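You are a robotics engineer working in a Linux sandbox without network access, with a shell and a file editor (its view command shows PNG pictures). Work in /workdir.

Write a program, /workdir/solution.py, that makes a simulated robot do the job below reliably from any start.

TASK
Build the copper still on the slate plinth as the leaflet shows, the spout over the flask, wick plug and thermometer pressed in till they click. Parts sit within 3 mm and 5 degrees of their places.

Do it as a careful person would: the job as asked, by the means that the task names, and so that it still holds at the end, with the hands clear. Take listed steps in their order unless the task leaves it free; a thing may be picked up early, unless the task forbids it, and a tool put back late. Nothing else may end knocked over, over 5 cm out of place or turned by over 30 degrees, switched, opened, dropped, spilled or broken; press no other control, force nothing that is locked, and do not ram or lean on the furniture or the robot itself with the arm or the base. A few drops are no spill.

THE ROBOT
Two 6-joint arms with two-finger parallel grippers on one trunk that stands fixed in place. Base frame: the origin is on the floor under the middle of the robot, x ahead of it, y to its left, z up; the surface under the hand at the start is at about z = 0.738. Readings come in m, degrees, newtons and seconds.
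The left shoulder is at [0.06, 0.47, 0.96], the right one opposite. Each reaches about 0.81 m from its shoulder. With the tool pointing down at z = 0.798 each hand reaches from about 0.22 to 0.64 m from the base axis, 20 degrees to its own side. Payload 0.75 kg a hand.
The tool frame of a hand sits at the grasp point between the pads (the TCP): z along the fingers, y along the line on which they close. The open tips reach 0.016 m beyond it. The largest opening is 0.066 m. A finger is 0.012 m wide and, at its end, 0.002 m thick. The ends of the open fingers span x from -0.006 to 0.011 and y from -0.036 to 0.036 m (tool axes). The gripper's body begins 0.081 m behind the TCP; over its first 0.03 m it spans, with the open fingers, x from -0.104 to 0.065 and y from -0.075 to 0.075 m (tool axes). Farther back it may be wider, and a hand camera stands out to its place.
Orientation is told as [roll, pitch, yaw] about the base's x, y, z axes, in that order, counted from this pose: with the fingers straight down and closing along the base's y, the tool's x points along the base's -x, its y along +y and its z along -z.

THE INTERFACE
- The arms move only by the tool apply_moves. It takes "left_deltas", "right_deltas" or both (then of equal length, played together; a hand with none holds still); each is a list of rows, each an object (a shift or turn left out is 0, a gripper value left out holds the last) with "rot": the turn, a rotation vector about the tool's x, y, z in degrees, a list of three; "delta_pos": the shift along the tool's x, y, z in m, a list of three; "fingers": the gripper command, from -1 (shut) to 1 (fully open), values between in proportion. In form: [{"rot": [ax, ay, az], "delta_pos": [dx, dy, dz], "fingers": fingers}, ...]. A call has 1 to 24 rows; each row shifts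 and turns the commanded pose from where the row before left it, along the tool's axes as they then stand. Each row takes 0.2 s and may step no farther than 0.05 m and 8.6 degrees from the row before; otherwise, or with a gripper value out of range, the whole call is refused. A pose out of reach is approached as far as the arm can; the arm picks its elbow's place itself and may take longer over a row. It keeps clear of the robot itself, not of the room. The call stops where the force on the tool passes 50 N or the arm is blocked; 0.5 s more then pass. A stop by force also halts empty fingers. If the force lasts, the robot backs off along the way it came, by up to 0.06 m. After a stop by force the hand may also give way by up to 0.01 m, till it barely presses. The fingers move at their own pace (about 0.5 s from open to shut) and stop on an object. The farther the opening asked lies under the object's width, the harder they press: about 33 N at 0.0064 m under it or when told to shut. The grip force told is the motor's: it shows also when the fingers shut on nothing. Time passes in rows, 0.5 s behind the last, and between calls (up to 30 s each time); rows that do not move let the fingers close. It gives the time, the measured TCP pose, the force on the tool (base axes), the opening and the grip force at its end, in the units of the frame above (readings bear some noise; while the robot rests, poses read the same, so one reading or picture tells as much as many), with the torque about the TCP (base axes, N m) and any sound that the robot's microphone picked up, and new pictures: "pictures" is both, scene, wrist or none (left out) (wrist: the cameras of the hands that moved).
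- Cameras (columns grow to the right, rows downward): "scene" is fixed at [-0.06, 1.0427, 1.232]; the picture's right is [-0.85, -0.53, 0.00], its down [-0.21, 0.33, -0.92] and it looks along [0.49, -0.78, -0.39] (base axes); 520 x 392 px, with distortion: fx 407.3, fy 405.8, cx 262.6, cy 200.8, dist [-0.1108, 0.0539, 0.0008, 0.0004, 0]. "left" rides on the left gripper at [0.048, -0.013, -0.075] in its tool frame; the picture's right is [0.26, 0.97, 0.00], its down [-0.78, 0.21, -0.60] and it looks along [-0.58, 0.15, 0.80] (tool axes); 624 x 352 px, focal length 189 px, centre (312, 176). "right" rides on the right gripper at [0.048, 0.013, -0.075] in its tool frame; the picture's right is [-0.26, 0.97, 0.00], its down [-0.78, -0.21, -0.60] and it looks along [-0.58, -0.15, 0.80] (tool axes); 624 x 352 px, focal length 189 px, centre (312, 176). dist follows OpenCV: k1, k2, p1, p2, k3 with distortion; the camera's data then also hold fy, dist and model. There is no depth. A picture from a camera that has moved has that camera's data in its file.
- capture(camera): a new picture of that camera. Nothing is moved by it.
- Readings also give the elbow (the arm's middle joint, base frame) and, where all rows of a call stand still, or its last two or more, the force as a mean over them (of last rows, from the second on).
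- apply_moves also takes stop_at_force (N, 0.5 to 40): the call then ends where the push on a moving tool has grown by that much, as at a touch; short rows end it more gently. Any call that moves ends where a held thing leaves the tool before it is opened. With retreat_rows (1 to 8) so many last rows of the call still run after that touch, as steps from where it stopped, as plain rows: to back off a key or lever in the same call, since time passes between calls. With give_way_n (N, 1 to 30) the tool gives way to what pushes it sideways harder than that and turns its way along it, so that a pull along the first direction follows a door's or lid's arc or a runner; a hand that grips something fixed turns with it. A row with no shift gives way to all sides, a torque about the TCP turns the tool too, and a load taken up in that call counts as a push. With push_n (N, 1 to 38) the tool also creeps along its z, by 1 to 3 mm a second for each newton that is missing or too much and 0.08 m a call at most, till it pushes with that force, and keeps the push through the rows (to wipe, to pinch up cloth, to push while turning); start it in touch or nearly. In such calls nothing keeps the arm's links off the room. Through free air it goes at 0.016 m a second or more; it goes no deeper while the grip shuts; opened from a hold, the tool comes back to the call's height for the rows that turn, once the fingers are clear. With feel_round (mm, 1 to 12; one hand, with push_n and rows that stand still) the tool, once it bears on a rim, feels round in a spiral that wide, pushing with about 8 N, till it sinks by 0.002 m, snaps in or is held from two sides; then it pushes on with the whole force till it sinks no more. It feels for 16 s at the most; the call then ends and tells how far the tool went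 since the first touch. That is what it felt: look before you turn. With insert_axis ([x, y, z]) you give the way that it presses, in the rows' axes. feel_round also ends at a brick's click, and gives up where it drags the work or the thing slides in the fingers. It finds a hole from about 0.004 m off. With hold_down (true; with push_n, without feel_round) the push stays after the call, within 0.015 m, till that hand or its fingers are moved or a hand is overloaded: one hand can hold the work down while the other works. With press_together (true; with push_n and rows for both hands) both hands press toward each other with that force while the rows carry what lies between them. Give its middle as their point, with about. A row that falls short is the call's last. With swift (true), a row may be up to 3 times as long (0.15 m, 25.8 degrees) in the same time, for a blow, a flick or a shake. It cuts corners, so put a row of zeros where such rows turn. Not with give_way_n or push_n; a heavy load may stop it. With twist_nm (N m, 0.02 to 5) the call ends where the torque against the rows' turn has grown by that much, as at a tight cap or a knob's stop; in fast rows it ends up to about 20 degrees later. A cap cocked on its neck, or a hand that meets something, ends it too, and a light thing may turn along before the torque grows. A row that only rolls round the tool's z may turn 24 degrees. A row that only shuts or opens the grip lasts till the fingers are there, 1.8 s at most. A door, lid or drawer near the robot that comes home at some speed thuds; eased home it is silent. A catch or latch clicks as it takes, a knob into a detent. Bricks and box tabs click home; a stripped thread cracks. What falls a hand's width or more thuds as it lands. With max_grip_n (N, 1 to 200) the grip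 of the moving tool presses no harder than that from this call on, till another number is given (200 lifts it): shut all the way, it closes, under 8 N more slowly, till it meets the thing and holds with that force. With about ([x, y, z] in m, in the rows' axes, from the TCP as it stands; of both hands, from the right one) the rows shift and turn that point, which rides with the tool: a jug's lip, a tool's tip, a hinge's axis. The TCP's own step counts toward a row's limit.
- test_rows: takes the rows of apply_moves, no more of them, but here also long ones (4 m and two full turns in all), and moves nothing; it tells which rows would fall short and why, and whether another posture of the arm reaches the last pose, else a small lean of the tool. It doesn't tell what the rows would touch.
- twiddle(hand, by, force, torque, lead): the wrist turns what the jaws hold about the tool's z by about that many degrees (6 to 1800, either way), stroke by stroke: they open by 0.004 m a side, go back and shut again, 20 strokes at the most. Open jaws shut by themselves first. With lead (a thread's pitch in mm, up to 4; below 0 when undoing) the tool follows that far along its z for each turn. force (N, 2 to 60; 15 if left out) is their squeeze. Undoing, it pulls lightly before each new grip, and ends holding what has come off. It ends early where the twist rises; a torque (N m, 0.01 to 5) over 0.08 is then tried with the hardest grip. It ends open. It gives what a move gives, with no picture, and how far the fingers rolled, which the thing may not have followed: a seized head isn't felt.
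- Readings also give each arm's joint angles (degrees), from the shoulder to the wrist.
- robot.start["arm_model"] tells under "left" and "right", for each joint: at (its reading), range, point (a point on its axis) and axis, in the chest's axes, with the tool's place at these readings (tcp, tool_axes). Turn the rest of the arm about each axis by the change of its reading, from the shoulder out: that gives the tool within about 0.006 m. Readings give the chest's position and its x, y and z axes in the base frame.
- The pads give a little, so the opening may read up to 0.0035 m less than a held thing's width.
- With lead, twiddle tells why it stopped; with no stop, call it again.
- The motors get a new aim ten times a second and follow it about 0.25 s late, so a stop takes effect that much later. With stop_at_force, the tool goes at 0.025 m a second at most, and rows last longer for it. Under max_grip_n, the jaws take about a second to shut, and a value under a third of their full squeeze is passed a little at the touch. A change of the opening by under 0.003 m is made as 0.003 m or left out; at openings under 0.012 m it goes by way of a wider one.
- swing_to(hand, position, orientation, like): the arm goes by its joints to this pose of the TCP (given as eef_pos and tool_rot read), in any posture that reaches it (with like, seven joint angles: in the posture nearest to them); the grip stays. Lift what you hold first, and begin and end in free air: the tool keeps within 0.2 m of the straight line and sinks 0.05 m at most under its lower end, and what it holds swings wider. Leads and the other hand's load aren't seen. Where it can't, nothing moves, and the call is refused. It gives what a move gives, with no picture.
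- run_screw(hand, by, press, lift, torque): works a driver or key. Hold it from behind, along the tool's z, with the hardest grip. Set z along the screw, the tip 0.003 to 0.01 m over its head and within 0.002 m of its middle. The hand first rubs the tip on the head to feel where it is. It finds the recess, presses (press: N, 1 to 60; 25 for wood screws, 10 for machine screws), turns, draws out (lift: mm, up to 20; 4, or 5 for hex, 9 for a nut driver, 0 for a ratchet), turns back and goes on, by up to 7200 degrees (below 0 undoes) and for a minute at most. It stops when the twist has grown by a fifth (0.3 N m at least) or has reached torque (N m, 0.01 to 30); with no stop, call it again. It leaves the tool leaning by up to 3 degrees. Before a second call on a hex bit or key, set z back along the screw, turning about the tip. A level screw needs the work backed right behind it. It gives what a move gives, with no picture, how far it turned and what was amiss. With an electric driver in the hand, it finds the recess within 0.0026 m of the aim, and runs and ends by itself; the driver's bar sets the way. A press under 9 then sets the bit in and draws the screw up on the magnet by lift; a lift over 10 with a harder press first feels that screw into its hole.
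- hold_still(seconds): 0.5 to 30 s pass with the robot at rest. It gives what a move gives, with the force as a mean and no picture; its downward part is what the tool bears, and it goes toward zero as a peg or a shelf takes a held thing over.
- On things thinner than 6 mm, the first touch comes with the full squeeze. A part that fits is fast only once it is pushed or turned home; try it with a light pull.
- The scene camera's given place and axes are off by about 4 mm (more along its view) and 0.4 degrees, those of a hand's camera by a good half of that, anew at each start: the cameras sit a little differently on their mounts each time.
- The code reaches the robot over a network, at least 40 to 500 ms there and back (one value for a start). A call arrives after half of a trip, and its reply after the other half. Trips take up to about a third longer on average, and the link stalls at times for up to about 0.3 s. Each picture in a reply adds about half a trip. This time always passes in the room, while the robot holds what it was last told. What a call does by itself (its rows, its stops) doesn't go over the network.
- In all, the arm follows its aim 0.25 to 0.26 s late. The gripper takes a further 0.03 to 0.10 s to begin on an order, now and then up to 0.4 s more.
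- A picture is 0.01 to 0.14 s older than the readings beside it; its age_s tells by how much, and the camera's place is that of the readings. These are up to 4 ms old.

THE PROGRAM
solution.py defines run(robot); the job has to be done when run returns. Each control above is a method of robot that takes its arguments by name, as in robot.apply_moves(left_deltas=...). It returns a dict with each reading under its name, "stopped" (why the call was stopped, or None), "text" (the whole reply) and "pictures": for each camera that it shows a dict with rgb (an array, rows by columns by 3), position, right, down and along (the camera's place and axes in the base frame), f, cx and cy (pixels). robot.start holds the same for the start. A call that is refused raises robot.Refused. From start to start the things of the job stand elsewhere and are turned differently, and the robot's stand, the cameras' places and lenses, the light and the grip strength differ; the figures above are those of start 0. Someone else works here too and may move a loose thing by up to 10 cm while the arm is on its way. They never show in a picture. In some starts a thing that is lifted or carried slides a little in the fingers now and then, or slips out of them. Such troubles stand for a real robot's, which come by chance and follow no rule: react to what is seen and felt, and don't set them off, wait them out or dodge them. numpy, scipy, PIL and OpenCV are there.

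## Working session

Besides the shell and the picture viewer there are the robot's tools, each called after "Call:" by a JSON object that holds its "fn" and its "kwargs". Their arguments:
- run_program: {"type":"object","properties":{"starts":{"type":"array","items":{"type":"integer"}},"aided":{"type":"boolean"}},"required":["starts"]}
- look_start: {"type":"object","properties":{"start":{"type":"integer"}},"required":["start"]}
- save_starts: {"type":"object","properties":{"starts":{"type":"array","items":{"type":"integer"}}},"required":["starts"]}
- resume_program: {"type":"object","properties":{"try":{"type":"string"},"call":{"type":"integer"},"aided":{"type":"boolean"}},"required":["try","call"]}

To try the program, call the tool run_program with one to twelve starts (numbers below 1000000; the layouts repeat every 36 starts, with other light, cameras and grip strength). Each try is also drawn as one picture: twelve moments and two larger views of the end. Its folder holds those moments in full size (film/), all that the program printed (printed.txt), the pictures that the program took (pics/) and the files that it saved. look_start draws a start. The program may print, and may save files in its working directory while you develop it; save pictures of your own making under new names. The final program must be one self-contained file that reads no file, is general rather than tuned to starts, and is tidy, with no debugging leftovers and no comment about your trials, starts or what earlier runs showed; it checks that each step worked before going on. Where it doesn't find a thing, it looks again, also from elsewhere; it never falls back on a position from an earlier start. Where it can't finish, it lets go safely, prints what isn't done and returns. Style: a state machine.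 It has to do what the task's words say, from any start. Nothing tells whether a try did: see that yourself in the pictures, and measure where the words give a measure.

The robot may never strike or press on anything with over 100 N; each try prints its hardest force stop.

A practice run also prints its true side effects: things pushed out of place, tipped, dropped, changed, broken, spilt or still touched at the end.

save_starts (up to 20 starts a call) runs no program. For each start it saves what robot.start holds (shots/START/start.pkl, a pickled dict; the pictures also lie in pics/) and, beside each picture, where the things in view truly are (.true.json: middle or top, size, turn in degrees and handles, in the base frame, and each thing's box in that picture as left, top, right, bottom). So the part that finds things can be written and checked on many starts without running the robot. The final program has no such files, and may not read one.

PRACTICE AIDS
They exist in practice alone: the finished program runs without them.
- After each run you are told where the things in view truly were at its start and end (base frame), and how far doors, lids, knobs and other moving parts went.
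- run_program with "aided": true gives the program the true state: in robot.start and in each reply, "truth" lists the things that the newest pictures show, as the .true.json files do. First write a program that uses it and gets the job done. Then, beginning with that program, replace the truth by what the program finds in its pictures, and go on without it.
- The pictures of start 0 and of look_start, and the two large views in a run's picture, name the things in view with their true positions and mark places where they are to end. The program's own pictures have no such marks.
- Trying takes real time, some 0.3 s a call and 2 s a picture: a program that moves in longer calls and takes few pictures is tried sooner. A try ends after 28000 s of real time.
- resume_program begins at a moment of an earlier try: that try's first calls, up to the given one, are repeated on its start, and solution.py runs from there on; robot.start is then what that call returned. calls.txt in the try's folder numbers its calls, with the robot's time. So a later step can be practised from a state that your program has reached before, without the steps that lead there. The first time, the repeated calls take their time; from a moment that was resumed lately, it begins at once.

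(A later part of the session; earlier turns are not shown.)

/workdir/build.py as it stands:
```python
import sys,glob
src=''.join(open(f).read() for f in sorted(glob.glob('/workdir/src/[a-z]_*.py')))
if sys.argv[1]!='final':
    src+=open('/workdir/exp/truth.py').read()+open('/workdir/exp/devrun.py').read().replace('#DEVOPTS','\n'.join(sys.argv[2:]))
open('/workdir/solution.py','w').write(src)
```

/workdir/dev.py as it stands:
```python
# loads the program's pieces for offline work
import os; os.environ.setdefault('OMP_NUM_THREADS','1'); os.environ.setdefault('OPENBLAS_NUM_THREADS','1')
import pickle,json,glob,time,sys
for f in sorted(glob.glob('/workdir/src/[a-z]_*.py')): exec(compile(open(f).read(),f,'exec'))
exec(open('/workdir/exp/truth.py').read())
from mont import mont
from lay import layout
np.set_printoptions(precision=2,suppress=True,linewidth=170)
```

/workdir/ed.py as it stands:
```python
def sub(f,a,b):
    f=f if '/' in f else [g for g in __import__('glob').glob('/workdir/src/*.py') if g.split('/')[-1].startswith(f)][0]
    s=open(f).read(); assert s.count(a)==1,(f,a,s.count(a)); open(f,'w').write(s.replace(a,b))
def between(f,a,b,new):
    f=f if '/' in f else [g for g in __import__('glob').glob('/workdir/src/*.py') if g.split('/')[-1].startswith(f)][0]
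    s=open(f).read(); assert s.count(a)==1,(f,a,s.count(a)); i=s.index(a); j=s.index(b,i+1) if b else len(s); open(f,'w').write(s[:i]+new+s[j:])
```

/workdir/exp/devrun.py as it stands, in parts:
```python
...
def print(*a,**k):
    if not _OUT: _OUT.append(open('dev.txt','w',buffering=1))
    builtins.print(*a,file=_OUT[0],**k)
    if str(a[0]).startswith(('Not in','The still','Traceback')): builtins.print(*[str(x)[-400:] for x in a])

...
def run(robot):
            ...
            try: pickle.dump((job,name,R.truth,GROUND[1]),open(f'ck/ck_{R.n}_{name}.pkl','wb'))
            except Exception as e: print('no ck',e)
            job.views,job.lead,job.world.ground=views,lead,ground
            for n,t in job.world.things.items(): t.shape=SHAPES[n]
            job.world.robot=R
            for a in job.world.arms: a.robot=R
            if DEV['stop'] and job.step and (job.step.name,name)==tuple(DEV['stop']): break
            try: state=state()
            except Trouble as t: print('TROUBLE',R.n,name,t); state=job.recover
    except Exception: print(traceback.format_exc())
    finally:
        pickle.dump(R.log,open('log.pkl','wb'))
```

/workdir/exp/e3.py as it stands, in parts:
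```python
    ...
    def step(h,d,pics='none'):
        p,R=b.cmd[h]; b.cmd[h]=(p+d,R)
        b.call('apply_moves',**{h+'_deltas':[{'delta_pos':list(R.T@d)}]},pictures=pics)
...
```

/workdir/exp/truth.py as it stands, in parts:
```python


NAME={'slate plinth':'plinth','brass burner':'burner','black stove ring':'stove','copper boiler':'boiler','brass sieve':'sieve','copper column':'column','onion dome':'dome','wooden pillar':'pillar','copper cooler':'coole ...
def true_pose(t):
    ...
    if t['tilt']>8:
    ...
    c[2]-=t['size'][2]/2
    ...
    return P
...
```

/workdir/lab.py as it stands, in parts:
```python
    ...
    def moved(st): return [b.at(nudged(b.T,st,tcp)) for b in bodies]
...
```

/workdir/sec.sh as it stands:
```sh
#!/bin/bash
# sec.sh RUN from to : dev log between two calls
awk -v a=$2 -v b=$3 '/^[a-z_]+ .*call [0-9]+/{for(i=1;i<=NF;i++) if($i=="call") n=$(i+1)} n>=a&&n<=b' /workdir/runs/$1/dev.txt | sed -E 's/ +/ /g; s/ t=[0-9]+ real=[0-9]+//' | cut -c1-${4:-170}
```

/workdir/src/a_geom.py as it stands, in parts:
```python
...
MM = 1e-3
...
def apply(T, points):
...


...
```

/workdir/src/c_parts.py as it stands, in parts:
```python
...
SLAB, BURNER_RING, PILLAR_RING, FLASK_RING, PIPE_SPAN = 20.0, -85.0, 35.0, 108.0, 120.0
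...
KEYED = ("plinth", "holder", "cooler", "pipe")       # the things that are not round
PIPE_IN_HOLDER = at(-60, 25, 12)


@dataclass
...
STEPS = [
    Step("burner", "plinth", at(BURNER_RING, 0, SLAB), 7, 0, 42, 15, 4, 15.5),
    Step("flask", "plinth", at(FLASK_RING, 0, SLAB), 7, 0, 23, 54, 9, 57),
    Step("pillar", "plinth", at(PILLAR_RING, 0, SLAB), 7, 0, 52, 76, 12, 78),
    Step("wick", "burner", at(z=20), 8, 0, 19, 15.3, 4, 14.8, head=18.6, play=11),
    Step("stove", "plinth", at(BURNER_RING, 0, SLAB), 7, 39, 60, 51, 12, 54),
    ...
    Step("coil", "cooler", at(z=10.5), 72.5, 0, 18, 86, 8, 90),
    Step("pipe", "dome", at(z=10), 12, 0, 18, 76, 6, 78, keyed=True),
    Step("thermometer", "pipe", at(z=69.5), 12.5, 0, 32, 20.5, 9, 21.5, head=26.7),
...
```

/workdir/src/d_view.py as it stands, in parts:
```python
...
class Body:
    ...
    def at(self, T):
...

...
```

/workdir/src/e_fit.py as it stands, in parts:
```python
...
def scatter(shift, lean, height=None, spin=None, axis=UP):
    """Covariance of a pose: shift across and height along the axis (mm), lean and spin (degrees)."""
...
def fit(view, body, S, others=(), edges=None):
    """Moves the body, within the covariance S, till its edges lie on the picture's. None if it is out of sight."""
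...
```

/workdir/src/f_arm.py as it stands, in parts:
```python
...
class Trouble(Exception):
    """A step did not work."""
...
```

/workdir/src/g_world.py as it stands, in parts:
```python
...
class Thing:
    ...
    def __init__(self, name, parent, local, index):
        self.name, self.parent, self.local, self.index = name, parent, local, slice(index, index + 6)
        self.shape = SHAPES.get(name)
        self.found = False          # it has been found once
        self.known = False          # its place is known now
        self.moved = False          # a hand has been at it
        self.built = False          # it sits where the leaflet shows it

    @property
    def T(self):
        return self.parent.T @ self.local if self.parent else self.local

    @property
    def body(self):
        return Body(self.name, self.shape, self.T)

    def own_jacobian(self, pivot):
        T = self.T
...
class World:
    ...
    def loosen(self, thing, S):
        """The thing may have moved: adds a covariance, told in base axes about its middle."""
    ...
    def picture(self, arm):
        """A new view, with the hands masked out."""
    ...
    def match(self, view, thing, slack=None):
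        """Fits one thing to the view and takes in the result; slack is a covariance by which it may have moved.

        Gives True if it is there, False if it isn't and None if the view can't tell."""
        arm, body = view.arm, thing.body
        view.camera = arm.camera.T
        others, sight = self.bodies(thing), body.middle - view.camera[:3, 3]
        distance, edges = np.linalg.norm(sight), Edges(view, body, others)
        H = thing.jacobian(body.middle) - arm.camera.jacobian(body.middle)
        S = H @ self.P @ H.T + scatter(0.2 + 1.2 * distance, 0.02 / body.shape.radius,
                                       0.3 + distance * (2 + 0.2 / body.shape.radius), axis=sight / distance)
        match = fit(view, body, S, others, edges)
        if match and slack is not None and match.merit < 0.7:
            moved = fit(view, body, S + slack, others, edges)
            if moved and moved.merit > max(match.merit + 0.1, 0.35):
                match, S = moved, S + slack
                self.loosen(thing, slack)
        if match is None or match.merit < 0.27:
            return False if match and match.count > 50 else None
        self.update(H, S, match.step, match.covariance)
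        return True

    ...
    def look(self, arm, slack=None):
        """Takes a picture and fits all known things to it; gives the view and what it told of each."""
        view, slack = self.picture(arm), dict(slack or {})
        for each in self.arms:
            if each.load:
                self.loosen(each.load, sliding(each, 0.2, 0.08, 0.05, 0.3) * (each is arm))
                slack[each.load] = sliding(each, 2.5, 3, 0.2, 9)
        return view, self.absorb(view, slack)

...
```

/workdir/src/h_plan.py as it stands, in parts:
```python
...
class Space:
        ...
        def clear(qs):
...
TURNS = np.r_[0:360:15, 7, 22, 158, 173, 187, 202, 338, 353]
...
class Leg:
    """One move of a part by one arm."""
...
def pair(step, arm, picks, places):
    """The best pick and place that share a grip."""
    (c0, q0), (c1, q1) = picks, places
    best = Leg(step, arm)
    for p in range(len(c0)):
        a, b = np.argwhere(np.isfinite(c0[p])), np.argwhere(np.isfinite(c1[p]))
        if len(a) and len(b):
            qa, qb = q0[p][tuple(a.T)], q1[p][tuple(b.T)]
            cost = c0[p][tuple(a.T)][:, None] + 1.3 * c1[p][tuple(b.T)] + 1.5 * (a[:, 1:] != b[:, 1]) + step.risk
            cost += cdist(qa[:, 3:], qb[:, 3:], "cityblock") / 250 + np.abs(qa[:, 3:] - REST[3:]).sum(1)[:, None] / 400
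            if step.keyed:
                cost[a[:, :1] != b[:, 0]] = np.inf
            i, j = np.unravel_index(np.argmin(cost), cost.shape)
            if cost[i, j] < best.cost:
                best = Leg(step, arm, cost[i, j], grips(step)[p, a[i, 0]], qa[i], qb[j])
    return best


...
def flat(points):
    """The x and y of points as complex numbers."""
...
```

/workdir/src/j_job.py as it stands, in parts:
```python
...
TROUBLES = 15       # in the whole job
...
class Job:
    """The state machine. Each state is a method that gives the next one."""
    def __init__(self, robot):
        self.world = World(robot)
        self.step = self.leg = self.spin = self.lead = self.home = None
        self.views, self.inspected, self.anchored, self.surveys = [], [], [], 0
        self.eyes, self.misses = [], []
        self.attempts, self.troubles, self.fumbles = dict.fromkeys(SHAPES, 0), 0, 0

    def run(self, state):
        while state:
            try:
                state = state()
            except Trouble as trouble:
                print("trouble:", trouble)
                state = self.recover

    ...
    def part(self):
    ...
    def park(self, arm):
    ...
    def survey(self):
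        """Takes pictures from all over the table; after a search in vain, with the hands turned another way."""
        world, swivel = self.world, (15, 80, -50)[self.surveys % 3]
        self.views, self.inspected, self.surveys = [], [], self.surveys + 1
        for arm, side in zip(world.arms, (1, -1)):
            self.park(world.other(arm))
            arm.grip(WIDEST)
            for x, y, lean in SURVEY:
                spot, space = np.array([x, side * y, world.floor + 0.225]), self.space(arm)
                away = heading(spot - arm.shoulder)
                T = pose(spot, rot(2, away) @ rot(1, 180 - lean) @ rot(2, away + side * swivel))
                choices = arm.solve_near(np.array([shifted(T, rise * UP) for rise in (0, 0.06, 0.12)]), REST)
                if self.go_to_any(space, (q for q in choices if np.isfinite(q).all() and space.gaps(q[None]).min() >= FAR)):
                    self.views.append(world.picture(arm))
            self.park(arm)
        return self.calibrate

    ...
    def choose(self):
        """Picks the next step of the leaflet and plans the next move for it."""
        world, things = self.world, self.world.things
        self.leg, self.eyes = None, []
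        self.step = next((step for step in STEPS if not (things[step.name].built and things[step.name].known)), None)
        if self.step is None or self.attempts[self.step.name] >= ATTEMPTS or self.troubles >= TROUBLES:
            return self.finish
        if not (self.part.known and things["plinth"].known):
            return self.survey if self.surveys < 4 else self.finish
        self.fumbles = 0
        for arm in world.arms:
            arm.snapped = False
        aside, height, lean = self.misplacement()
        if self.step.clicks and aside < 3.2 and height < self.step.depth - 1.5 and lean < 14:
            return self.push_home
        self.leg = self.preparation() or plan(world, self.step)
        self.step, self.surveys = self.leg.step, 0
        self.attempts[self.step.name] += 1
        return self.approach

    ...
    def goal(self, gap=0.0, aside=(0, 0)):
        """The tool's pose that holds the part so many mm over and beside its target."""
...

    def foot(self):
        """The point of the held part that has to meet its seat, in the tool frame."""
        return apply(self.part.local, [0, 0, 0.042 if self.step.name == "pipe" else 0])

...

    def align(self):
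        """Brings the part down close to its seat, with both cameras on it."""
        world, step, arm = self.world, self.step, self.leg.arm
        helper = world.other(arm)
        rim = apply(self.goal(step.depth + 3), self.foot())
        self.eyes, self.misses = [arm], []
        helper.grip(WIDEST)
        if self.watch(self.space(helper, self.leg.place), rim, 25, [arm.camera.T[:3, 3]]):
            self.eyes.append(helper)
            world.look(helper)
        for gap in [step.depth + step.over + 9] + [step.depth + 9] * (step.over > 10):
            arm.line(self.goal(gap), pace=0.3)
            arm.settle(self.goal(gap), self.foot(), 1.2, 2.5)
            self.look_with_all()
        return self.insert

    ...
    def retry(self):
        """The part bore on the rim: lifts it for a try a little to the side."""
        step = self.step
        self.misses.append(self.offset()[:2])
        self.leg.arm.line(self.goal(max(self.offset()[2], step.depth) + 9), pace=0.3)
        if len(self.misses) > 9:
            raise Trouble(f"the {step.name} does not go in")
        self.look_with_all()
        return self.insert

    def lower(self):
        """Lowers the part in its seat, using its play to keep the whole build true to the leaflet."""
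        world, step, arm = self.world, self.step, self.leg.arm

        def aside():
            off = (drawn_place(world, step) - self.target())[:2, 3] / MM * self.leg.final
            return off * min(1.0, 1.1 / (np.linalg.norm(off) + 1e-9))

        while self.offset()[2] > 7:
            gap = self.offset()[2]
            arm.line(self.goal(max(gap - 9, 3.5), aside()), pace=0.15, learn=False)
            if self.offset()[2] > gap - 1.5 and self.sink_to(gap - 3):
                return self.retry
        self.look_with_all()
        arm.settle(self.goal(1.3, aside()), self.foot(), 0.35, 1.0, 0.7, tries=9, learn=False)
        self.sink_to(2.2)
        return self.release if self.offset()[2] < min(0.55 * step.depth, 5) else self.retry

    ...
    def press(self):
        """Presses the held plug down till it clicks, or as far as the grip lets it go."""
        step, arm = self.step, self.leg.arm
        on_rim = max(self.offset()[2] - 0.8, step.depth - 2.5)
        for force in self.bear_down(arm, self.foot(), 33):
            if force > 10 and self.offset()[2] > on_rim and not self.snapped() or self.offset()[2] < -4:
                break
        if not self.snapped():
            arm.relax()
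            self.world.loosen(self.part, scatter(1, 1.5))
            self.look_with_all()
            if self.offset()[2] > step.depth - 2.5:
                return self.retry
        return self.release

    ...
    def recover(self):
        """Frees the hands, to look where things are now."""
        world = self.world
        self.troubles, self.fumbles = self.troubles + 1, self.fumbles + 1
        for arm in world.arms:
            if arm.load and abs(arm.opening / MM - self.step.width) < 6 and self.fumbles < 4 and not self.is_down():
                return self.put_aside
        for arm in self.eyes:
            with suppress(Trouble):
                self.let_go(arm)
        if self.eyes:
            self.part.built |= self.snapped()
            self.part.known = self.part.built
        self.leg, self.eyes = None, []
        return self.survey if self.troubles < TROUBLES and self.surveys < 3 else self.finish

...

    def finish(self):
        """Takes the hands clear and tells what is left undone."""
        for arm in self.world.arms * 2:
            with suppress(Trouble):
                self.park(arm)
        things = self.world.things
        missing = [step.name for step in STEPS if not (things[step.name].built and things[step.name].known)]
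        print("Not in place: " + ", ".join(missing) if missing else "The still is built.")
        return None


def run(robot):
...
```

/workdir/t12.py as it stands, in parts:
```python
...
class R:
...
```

View /workdir/v/o.png

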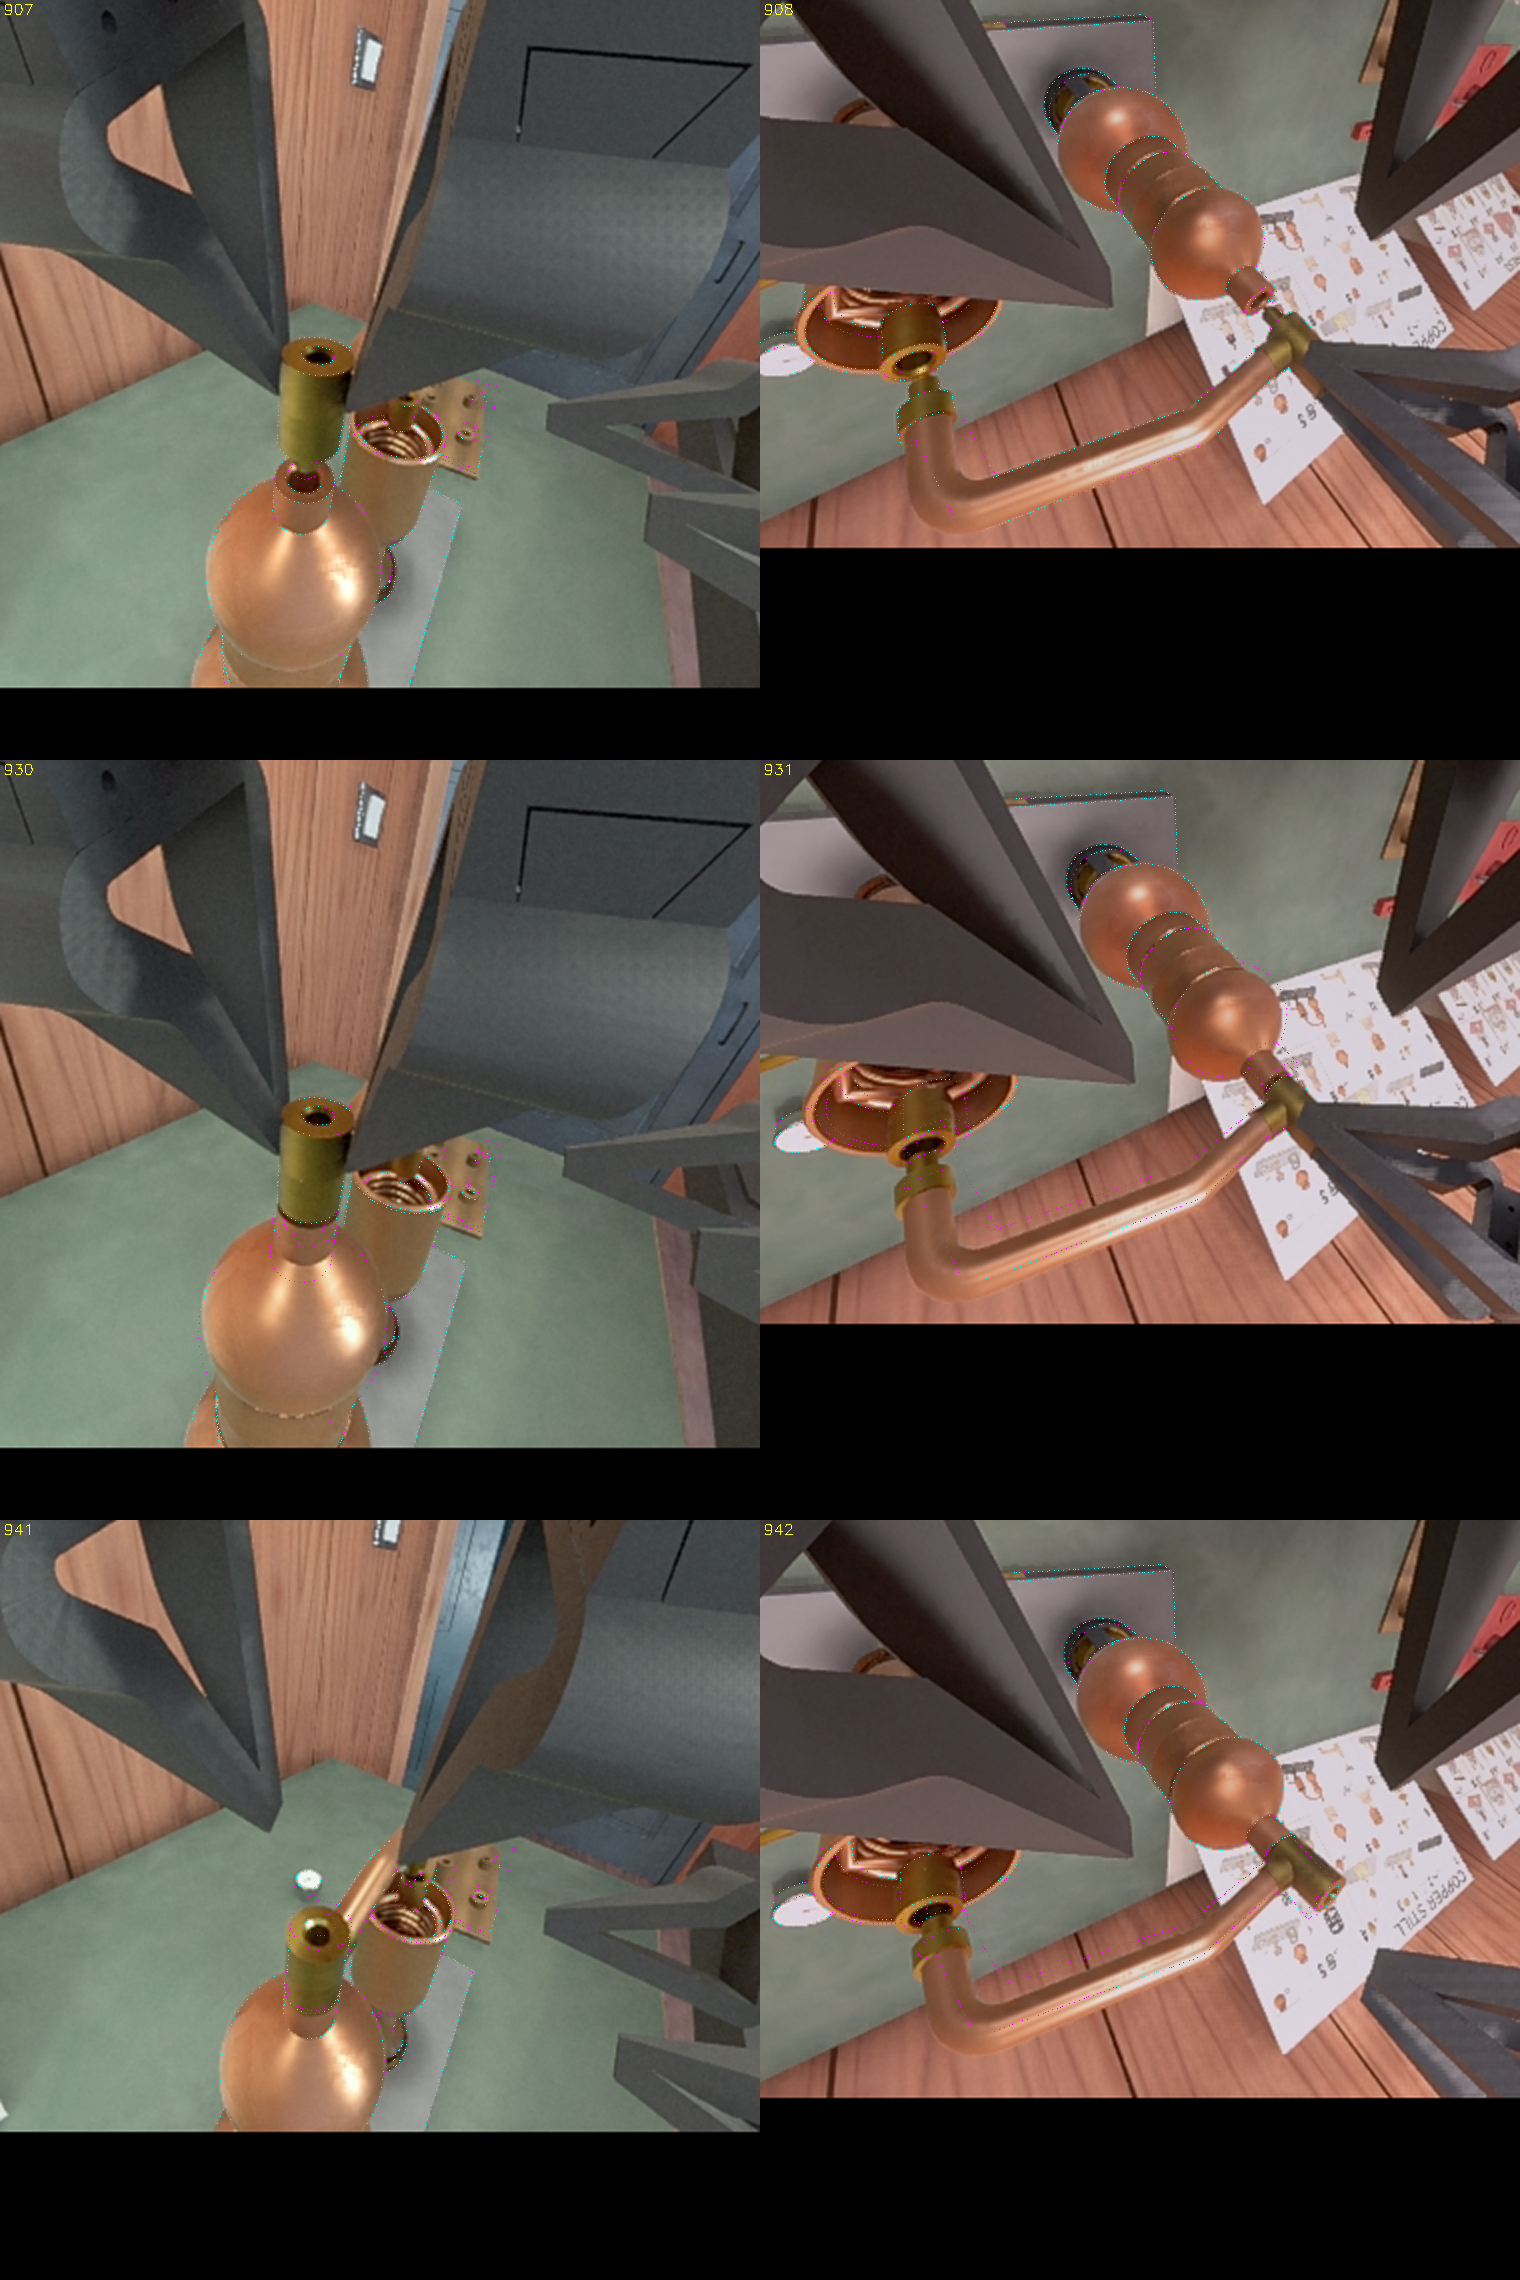

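```bash
cd /workdir && cp -r src old/src_ctx11a && cat > e.py <<'E'
from ed import *
sub('g_','''            moved = fit(view, body, S + slack, others, edges)
            if moved and moved.merit > max(match.merit + 0.1, 0.35):''','''            moved = fit(view, body, S + slack, others, edges)
            gain = 0.23 if thing.parent in self.arms and match.merit > 0.3 else 0.1
            if moved and moved.merit > max(match.merit + gain, 0.35):''')
sub('g_','''        view, slack = self.picture(arm), dict(slack or {})
''','''        view, slack = self.picture(arm), {self.things["holder"]: scatter(6, 0, 0, 5), **(slack or {})}
''')
sub('c_','''PIPE_IN_HOLDER = at(-60, 25, 12)
''','''PIPE_IN_HOLDER = at(-60, 25, 12)
PIPE_FEET = np.array([(0, 0, 42), (PIPE_SPAN, 0, 0)]) * MM
''')
sub('h_','''    best = Leg(step, arm)
    for p''','''    best = Leg(step, arm)
    risks = step.risk + 3.0 * (step.name == "pipe") * np.cos(np.radians(TURNS)) ** 2     # it can swing between the pads
    for p''')
sub('h_','''            cost = c0[p][tuple(a.T)][:, None] + 1.3 * c1[p][tuple(b.T)] + 1.5 * (a[:, 1:] != b[:, 1]) + step.risk
''','''            cost = c0[p][tuple(a.T)][:, None] + 1.3 * c1[p][tuple(b.T)] + 1.5 * (a[:, 1:] != b[:, 1]) + risks[a[:, :1]]
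''')
sub('c_','12, 0, 18, 76, 6, 78, keyed=True','12, 0, 18, 76.5, 5, 78, keyed=True')
between('j_','    def foot(self):','    def align(self):','''    def feet(self):
        """The points of the held part that have to meet its seat, in the tool frame."""
        return apply(self.part.local, PIPE_FEET if self.step.name == "pipe" else np.zeros((1, 3)))

    def foot(self):
        return self.feet().mean(0)

    def offset(self):
        """Where the feet of the held part are, from their goal (mm); the highest one tells the height."""
        offsets = (apply(self.leg.arm.T, self.feet()) - apply(self.goal(), self.feet())) / MM
        return np.r_[offsets.mean(0)[:2], offsets[:, 2].max()]

    def look_with_all(self, touched=False):
        """Looks with each camera that is on the work. What the part is to go on has to be there; once touched, it may give a little."""
        world, root = self.world, self.leg.onto
        while root.parent is not world.table:
            world.loosen(root, scatter(0.5, 0.1) * touched)
            root = root.parent
        seen = [world.look(eye, {root: scatter(6, 0, 0, 5)})[1] for eye in self.eyes]
        told = [each.get(thing) for each in seen for thing in [self.leg.onto] + [root] * touched]
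        if False in told and True not in told:
            raise Trouble(f"the {self.leg.onto.name} is not where it was")

''')
sub('j_','''            raise Trouble(f"the {step.name} does not go in")
        self.look_with_all()''','''            raise Trouble(f"the {step.name} does not go in")
        self.look_with_all(touched=True)''')
sub('j_','''                return self.retry
        self.look_with_all()
''','''                return self.retry
        self.look_with_all(touched=True)
        if self.offset()[2] > 8.5:
            return self.retry
''')
sub('j_','''scatter(1, 1.5))
            self.look_with_all()''','''scatter(1, 1.5))
            self.look_with_all(touched=True)''')
sub('j_','''        self.eyes, self.misses = [], []
        self.attempts''','''        self.eyes, self.misses, self.unsure = [], [], False
        self.attempts''')
sub('j_','''        self.views, self.inspected, self.surveys = [], [], self.surveys + 1
''','''        self.views, self.inspected, self.surveys, self.unsure = [], [], self.surveys + 1, False
''')
sub('j_','''        if not (self.part.known and things["plinth"].known):
''','''        if self.unsure or not (self.part.known and things["plinth"].known):
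''')
sub('j_','''        self.troubles, self.fumbles = self.troubles + 1, self.fumbles + 1
''','''        self.troubles, self.fumbles, self.unsure = self.troubles + 1, self.fumbles + 1, True
''')
E
python e.py; cat src/a_*.py | head -40; grep -n "def scatter" -A8 src/*.py
```

```text
import math
from contextlib import contextmanager, suppress
from dataclasses import dataclass, replace
from functools import lru_cache
from itertools import compress, islice

import cv2
import numpy as np
from scipy.interpolate import CubicSpline
from scipy.ndimage import distance_transform_edt
from scipy.optimize import least_squares
from scipy.sparse.csgraph import dijkstra
from scipy.spatial import cKDTree
from scipy.spatial.distance import cdist
from scipy.spatial.transform import Rotation

MM = 1e-3
UP = np.array([0.0, 0.0, 1.0])


# ---------------------------------------------------------------- poses (4 x 4 matrices)

def unit(v):
    v = np.asarray(v, float)
    return v / np.maximum(np.linalg.norm(v, axis=-1, keepdims=True), 1e-12)


def wrap(degrees):
    return (degrees + 180.0) % 360.0 - 180.0


def ramp(x, low, high):
    return np.clip((x - low) / (high - low), 0, 1)


def pose(position=(0, 0, 0), rotation=None):
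    T = np.eye(4)
    T[:3, 3] = position
    if rotation is not None:
        T[:3, :3] = rotation
src/e_fit.py:8:def scatter(shift, lean, height=None, spin=None, axis=UP):
src/e_fit.py-9-    """Covariance of a pose: shift across and height along the axis (mm), lean and spin (degrees)."""
src/e_fit.py-10-    along = np.outer(axis, axis)
src/e_fit.py-11-    across = np.eye(3) - along
src/e_fit.py-12-    S = np.zeros((6, 6))
src/e_fit.py-13-    S[:3, :3] = (across * shift ** 2 + along * (shift if height is None else height) ** 2) * MM ** 2
src/e_fit.py-14-    S[3:, 3:] = (across * lean ** 2 + along * (lean if spin is None else spin) ** 2) * math.radians(1) ** 2
src/e_fit.py-15-    return S
src/e_fit.py-16-
```

```bash
cd /workdir && cat > e.py <<'E'
from ed import *
between('j_','    def look_with_all(self','    def align(self):','''    def look_with_all(self, touched=False):
        """Looks with each camera that is on the work. What the part is to go on has to be there, but may give way to a touch."""
        world, onto, feet = self.world, self.leg.onto, apply(self.leg.arm.T, self.feet())
        root = world.things["plinth"] if self.leg.final else onto
        for thing in world.things.values():
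            if touched and thing.built and abs(flat(feet - thing.T[:3, 3])).min() < 0.01:
                world.loosen(thing, scatter(0.5, 0.1))
        seen = [world.look(eye, {root: scatter(6, 0, 0, 5)})[1] for eye in self.eyes]
        told = [each.get(thing) for each in seen for thing in [onto] + [root] * touched]
        if False in told and True not in told:
            raise Trouble(f"the {onto.name} is not where it was")

''')
between('j_','    def run(self, state):','    @property\n    def part','''    def run(self):
        """Goes through the states and tells what is left undone."""
        state, things = self.begin, self.world.things
        while state and self.troubles < 2 * TROUBLES:
            try:
                state = state()
            except (Trouble, ValueError, self.world.robot.Refused) as trouble:
                print("trouble:", trouble)
                state = self.recover
        missing = [step.name for step in STEPS if not (things[step.name].built and things[step.name].known)]
        print("Not in place: " + ", ".join(missing) if missing else "The still is built.")

''')
between('j_','    def finish(self):',None,'''    def finish(self):
        """Takes the hands clear."""
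        for arm in self.world.arms * 2:
            with suppress(Trouble):
                self.park(arm)
        return None


def run(robot):
    Job(robot).run()
''')
sub('exp/devrun.py',"""            except Trouble as t: print('TROUBLE',R.n,name,t); state=job.recover
""","""            except Trouble as t: print('TROUBLE',R.n,name,t); state=job.recover
            except (ValueError,R.Refused): print(traceback.format_exc()); state=job.recover
            if job.troubles>=2*TROUBLES: break
        missing=[s.name for s in STEPS if not (job.world.things[s.name].built and job.world.things[s.name].known)]
        print("Not in place: " + ", ".join(missing) if missing else "The still is built.")
""")
E
python e.py; grep -n "pipe(0\.[12]" -B1 -A1 runs/023_start53/dev.txt | tail -22 | cut -c1-120; python build.py dev && python -c "import solution" && cat t12.py | head -50
```

```text
175:   look 229 r 0.1s flas(0.35,104,0) pipe(0.21,81,2) | err vs plin [-3.2  1.3 -0.3] tilt 0.2/[0]
176-   settle 0x [ 0.2 -0.4 -0.1] [0.  0.2 0.4]
--
209-grasp pillar call 277 t=366 real=405
210:   look 279 r 0.1s plin(0.4,489,3) pill(0.46,383,1) pipe(0.28,82,4) burn(0.23,63,0) | err vs plin [-1.8  3.6 -0.3] t
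211-   settle 5x [0.8 0.6 1.2] [-1.3  1.  -0.1]
--
827-lift thermometer call 1214 t=1465 real=1431
828:   look 1216 r 0.1s pipe(0.28,108,4) ther(0.5,86,7) | err vs plin [0.6 0.3 2.6] tilt 0.7/[1]
829-carry thermometer call 1216 t=1467 real=1435
830-   travel r 1 -> [30. 43. 37.  1. 45. -0.] off [-0.1  0.3 -0.6  0.1  0.5 -0.1]
831:   look 1218 r 0.1s pipe(0.25,105,2) ther(0.52,83,4) | err vs pipe [-0.7 -1.4 37.9] tilt 0.1/[1]
832-align thermometer call 1218 t=1469 real=1437
833-   travel l 1 -> [-31.  34.  60. -55.  38.  41.] off [0.1 0.2 0.2 0.  0.3 0.6]
834:   look 1221 l 0.1s pipe(0.14,179,4) | err vs pipe [-0.7 -1.4 37.9] tilt 0.1/[1]
835-   settle 1x [-1.   0.6 -0.3] [-0.   0.2  0.1]
836:   look 1224 r 0.1s pipe(0.23,136,3) ther(0.56,81,2) | err vs pipe [ 0.4 -1.7 21.2] tilt 0.3/[0]
837:   look 1225 l 0.1s pipe(0.12,162,5) | err vs pipe [ 0.4 -0.8 21.2] tilt 0.3/[0]
838-insert thermometer call 1225 t=1476 real=1445
839:   look 1228 r 0.1s pipe(0.26,151,4) ther(0.54,82,1) | err vs pipe [-2.  -0.9 17.6] tilt 0.1/[1]
840:   look 1229 l 0.1s pipe(0.11,157,1) | err vs pipe [-2.  -0.9 17.6] tilt 0.1/[1]
841-   settle 3x [-0.   0.4 -0.1] [-0.1 -0.2 -0.1]
from dev import *
class R:
    def __init__(s,k): s.start=pickle.load(open(f'shots/{k}/start.pkl','rb'))
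class FakeGround:
    def __init__(s,k,W):
        s.L=layout(k); t=s.L.get('leaflet')
        if t is None:
            c=s.L.get('knurled spindle',dict(centre=[.38,.55,0]))['centre']; t=dict(centre=[c[0]+.315,c[1]-.16,0],yaw=-90)
        s.T=inv(pose([*t['centre'][:2],W.floor],rot(2,t['yaw']+90)))
        s.ymin=min(b.middle[1] for b in W.bodies())-.04; s.ymax=max(b.middle[1] for b in W.bodies())+.05; s.xmax=max(apply(b.T,b.shape.points)[:,0].max() for b in W.bodies())
        s.xmin=min(apply(b.T,b.shape.points)[:,0].min() for b in W.bodies())
    def distance(s,p):
        l=apply(s.T,p); return np.maximum(box_distance(l,np.array([-.085,-.21,0]),np.array([.1,.21,.28])),(l[:,2]-.03-1.8*(l[:,0]+.085))/2.06)
    def room_at(s,p): return np.min([s.distance(p),p[:,1]-s.ymin,s.ymax-p[:,1],p[:,0]-min(s.xmin,.21),max(s.xmax,.66)-p[:,0]],axis=0)
def mk(s):
    W=World(R(s)); P=full_layout(s); W.table.local[2,3]=P['plinth'][2,3]
    for n,T in P.items(): W.put(W.things[n],T,scatter(1,1))
    W.ground=FakeGround(s,W)
    return W
def tell(leg):
    p=180-math.degrees(math.atan2(leg.grip[:3,:3][2,0]*-1,leg.grip[2,2]))
    return f'{leg.arm.hand[0].upper()}{"s" if leg.step.play<10 else "e"*leg.step.endwise}{wrap(p):.0f}({leg.cost:.0f})'
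def rings(W): return (cdist(apply(W.things['plinth'].T,[t.seat[:3,3] for t in TOWS])[:,:2],[a.shoulder[:2] for a in W.arms]).min(1)*100).round().astype(int)
if __name__=='__main__':
  for s in map(int,sys.argv[1:]):
    W=mk(s); out=[]; t0=time.time(); pl=W.things['plinth']
    home=pl.T
    while len(out)<5 and (leg:=plan_tow(W,home)): pl.moved=True; a=rings(W); h=heading(pl.T[:3,0]); W.put(pl,W.table.T@leg.goal,scatter(1,1)); out.append(f'TOW{a}{rings(W)}{wrap(heading(pl.T[:3,0])-h):.0f}@{leg.step.seat[0,3]*1e3:.0f}'+tell(leg))
    for st in STEPS:
        th=W.things[st.name]; o=''; big=0
        for other in in_the_way(W,st):
            try: leg=plan(W,other,True); W.put(W.things[other.name],leg.onto.T@leg.goal,scatter(1,1)); out.append(f'[{st.name[:4]}:ASIDE {other.name[:4]} {tell(leg)}]')
            except Trouble: out.append(f'[{st.name[:4]}:no aside {other.name[:4]}]')
        for k in range(3):
            try: leg=plan(W,st)
            except Trouble: o+='FAIL'; break
            o+=tell(leg); big=max(big,leg.cost+5*(leg.step.play<10))
            if leg.final: break
            W.put(th,leg.onto.T@leg.goal,scatter(1,1)); o+='H'*(leg.onto.name=='holder')
        W.put(th,seat_pose(W,st),scatter(1,1)); th.built=True
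        if big>9 or 'FAIL' in o or (st.name=='pipe' and k): out.append(f'{st.name[:4]}:{o}')
    print(s,' '.join(out),f'{time.time()-t0:.0f}s',flush=True)
```

```bash
cd /workdir && ./sec.sh 023_start53 1085 1300 150 | grep -v "^ travel\|^choose\|^check\|^release\|push\|find" | head -70; python ov.py 023_start53 pipe 150 2 1224 1225
```

```text
lower pipe call 1089
 line 1090 at [-0.8 -0.6 4.6] behind 1.1 F [9.5 7.9 1.2]
 look 1091 r 0.2s pipe(0.61,199,1) coil(0.26,94,1) | err vs dome [-1.7 1. -1.1] tilt 0.3/[0]
 look 1092 l 0.2s pipe(0.5,291,3) dome(0.58,126,1) | err vs dome [-1.4 1.1 -0.3] tilt 0.2/[0]
 settle 3x [ 0.1 -0. 0.2] [-0.2 -0.1 0.4]
 sink 1095 False -0.8,-0.8,1.1(F-0.4)
 look 1099 r 0.2s pipe(0.46,235,2) coil(0.29,111,6) dome(0.32,30,1) | err vs dome [-1. -0.5 1. ] tilt 0.1/[0]
 look 1100 l 0.2s pipe(0.48,305,5) dome(0.65,99,3) | err vs dome [-0.9 -0.7 1. ] tilt 0.2/[0]
 true seat pipe [0] [-0.4 0.1 -1. ] pl [-0.5 -0.4 -0.5] est [-0.5 -0. 0.7]
approach thermometer call 1100 right onto=pipe risk=0 cost=4.7 q=[ 3. 55. 75. 86. 31. -111.]
 look 1105 r 0.2s ther(0.53,121,2) ther(0.54,122,1) | err vs plin [-1.5 -0.7 0.4] tilt 0.4/[0]
grasp thermometer call 1105
 look 1107 r 0.1s ther(0.45,115,1) | err vs plin [-1.5 -0.8 0.4] tilt 0.4/[0]
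 settle 1x [ 0.8 -0.2 1.3] [ 0.6 -0.5 0.6]
 settle 2x [-0.2 -0.4 -0.2] [ 0.6 -0. 0.8]
lift thermometer call 1112
 look 1114 r 0.1s ther(0.54,85,1) | err vs plin [-0.8 -0.7 1.3] tilt 0.6/[0]
carry thermometer call 1114
 look 1117 r 0.1s pipe(0.56,100,2) ther(0.65,81,6) | err vs pipe [ 1.7 1.9 -0.9] tilt 0.8/[2]
align thermometer call 1117
 look 1120 l 0.2s pipe(0.54,177,1) | err vs pipe [-0.3 3.9 -0.9] tilt 0.8/[2]
 settle 3x [-0.9 -0.4 -1.7] [ 0. 0.2 -0.2]
 look 1125 r 0.1s pipe(0.55,143,3) ther(0.64,79,2) | err vs pipe [ 1.9 0.9 -0.4] tilt 0.6/[1]
 look 1126 l 0.2s pipe(0.53,180,1) | err vs pipe [ 1.8 0.8 -0.4] tilt 0.6/[1]
insert thermometer call 1126
 look 1129 r 0.1s pipe(0.54,166,8) ther(0.63,71,1) | err vs pipe [2. 0.6 1.1] tilt 0.3/[0]
 look 1130 l 0.1s pipe(0.59,150,0) | err vs pipe [ 2. -0.4 0.1] tilt 0.3/[0]
 settle 6x [-0.2 -0.6 -0.5] [-0.2 -0.4 0. ]
 sink 1144 True -0.0,0.4,17.0(F-1.3) 0.8,-0.0,9.2(o-0.37 F-1.0) 1.2,0.2,9.1(o0.11 F2.2) 1.5,0.4,6.3(o0.16 F1.6) 2.5,0.8,6.2(o0.27 F3.8) 2.7,1.1,5.3(o0
press thermometer call 1144
 SOUND 1145 ['heard: snap']
 STOPPED 1153 None ['right hand out of reach, approached as far as the arm can: row 12 (row 12: the arm is stretched; short by 0.004 m and 0.0 degrees
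TROUBLE 1154 release the right arm fell short (out of reach)
recover thermometer call 1154
survey thermometer call 1156
calibrate thermometer call 1201
review thermometer call 1201
 review 20 []
search thermometer call 1201
 review 20 []
search thermometer call 1201
approach thermometer call 1201 right onto=pipe risk=0 cost=3.0 q=[30. 41. 47. -0. 36. 0.]
 look 1204 r 0.2s ther(0.61,110,2) ther(0.61,108,1) pipe(0.47,55,9) | err vs plin [-0.5 -1.1 1. ] tilt 0.3/[1]
grasp thermometer call 1204
 look 1206 r 0.1s pipe(0.57,118,2) ther(0.63,97,3) | err vs plin [-0.1 -1. 1. ] tilt 0.5/[1]
 settle 3x [-0.8 0.6 0.6] [-0.2 0.1 -0.2]
 settle 3x [-1. -0.5 0.1] [-0.6 0.2 -0.3]
lift thermometer call 1214
 look 1216 r 0.1s pipe(0.28,108,4) ther(0.5,86,7) | err vs plin [0.6 0.3 2.6] tilt 0.7/[1]
carry thermometer call 1216
 look 1218 r 0.1s pipe(0.25,105,2) ther(0.52,83,4) | err vs pipe [-0.7 -1.4 37.9] tilt 0.1/[1]
align thermometer call 1218
 look 1221 l 0.1s pipe(0.14,179,4) | err vs pipe [-0.7 -1.4 37.9] tilt 0.1/[1]
 settle 1x [-1. 0.6 -0.3] [-0. 0.2 0.1]
 look 1224 r 0.1s pipe(0.23,136,3) ther(0.56,81,2) | err vs pipe [ 0.4 -1.7 21.2] tilt 0.3/[0]
 look 1225 l 0.1s pipe(0.12,162,5) | err vs pipe [ 0.4 -0.8 21.2] tilt 0.3/[0]
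insert thermometer call 1225
 look 1228 r 0.1s pipe(0.26,151,4) ther(0.54,82,1) | err vs pipe [-2. -0.9 17.6] tilt 0.1/[1]
 look 1229 l 0.1s pipe(0.11,157,1) | err vs pipe [-2. -0.9 17.6] tilt 0.1/[1]
 settle 3x [-0. 0.4 -0.1] [-0.1 -0.2 -0.1]
 sink 1239 True -0.3,-0.6,16.6(F-1.0) -0.0,-0.4,11.9(o-0.13 F-0.5) 0.8,0.1,10.9(o-0.06 F0.8) 0.6,-0.4,3.8(o-0.43 F-1.0) 1.3,-0.0,1.0(o-0.02 F-0.5) 2.1
press thermometer call 1239
 look 1251 r 0.1s pipe(0.61,130,5) ther(0.72,56,3) | err vs pipe [ 1. 0.5 -0.6] tilt 0.5/[0]
 look 1252 l 0.1s pipe(0.55,132,2) | err vs pipe [ 1. 0.5 -0.6] tilt 0.5/[0]
 look 1256 r 0.1s ther(0.63,99,2) pipe(0.67,47,0) | err vs pipe [-1.1 -1. -0.9] tilt 0.2/[0]
 look 1257 l 0.1s pipe(0.59,145,1) ther(0.37,53,2) | err vs pipe [-1. -1. -0.7] tilt 0.3/[0]
 true seat ther [0] [ 0.5 -1.1 0. ] pl [-0.1 -0.5 -0.5] est [-0.5 -0.2 1. ]
 look 1260 r 0.1s ther(0.6,111,2) pipe(0.89,21,0) | err vs pipe [-0.9 -0.9 -0.7] tilt 0.5/[0]
 settle 0x [ 0.4 0.3 -0.9] [-0.2 0.1 0.3]
 settle 0x [ 0. -0.4 -0.5] [-0.1 0.1 0. ]Traceback (most recent call last):
  File "/workdir/ov.py", line 29, in <module>
    ims.append(label(crop(v,p,half,k,bs,dots='raw' not in sys.argv),l['n']))
                     ~~~~^^^^^^^^^^^^^^^^^^^^^^^^^^^^^^^^^^^^^^^^^^
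  File "/workdir/ov.py", line 14, in crop
    im=cv2.resize((255*(im[:,:,::-1]/255.)**gamma).astype(np.uint8),None,fx=k,fy=k,interpolation=cv2.INTER_CUBIC)
cv2.error: OpenCV(4.12.0) /io/opencv/modules/imgproc/src/resize.cpp:4208: error: (-215:Assertion failed) !ssize.empty() in function 'resize'
```

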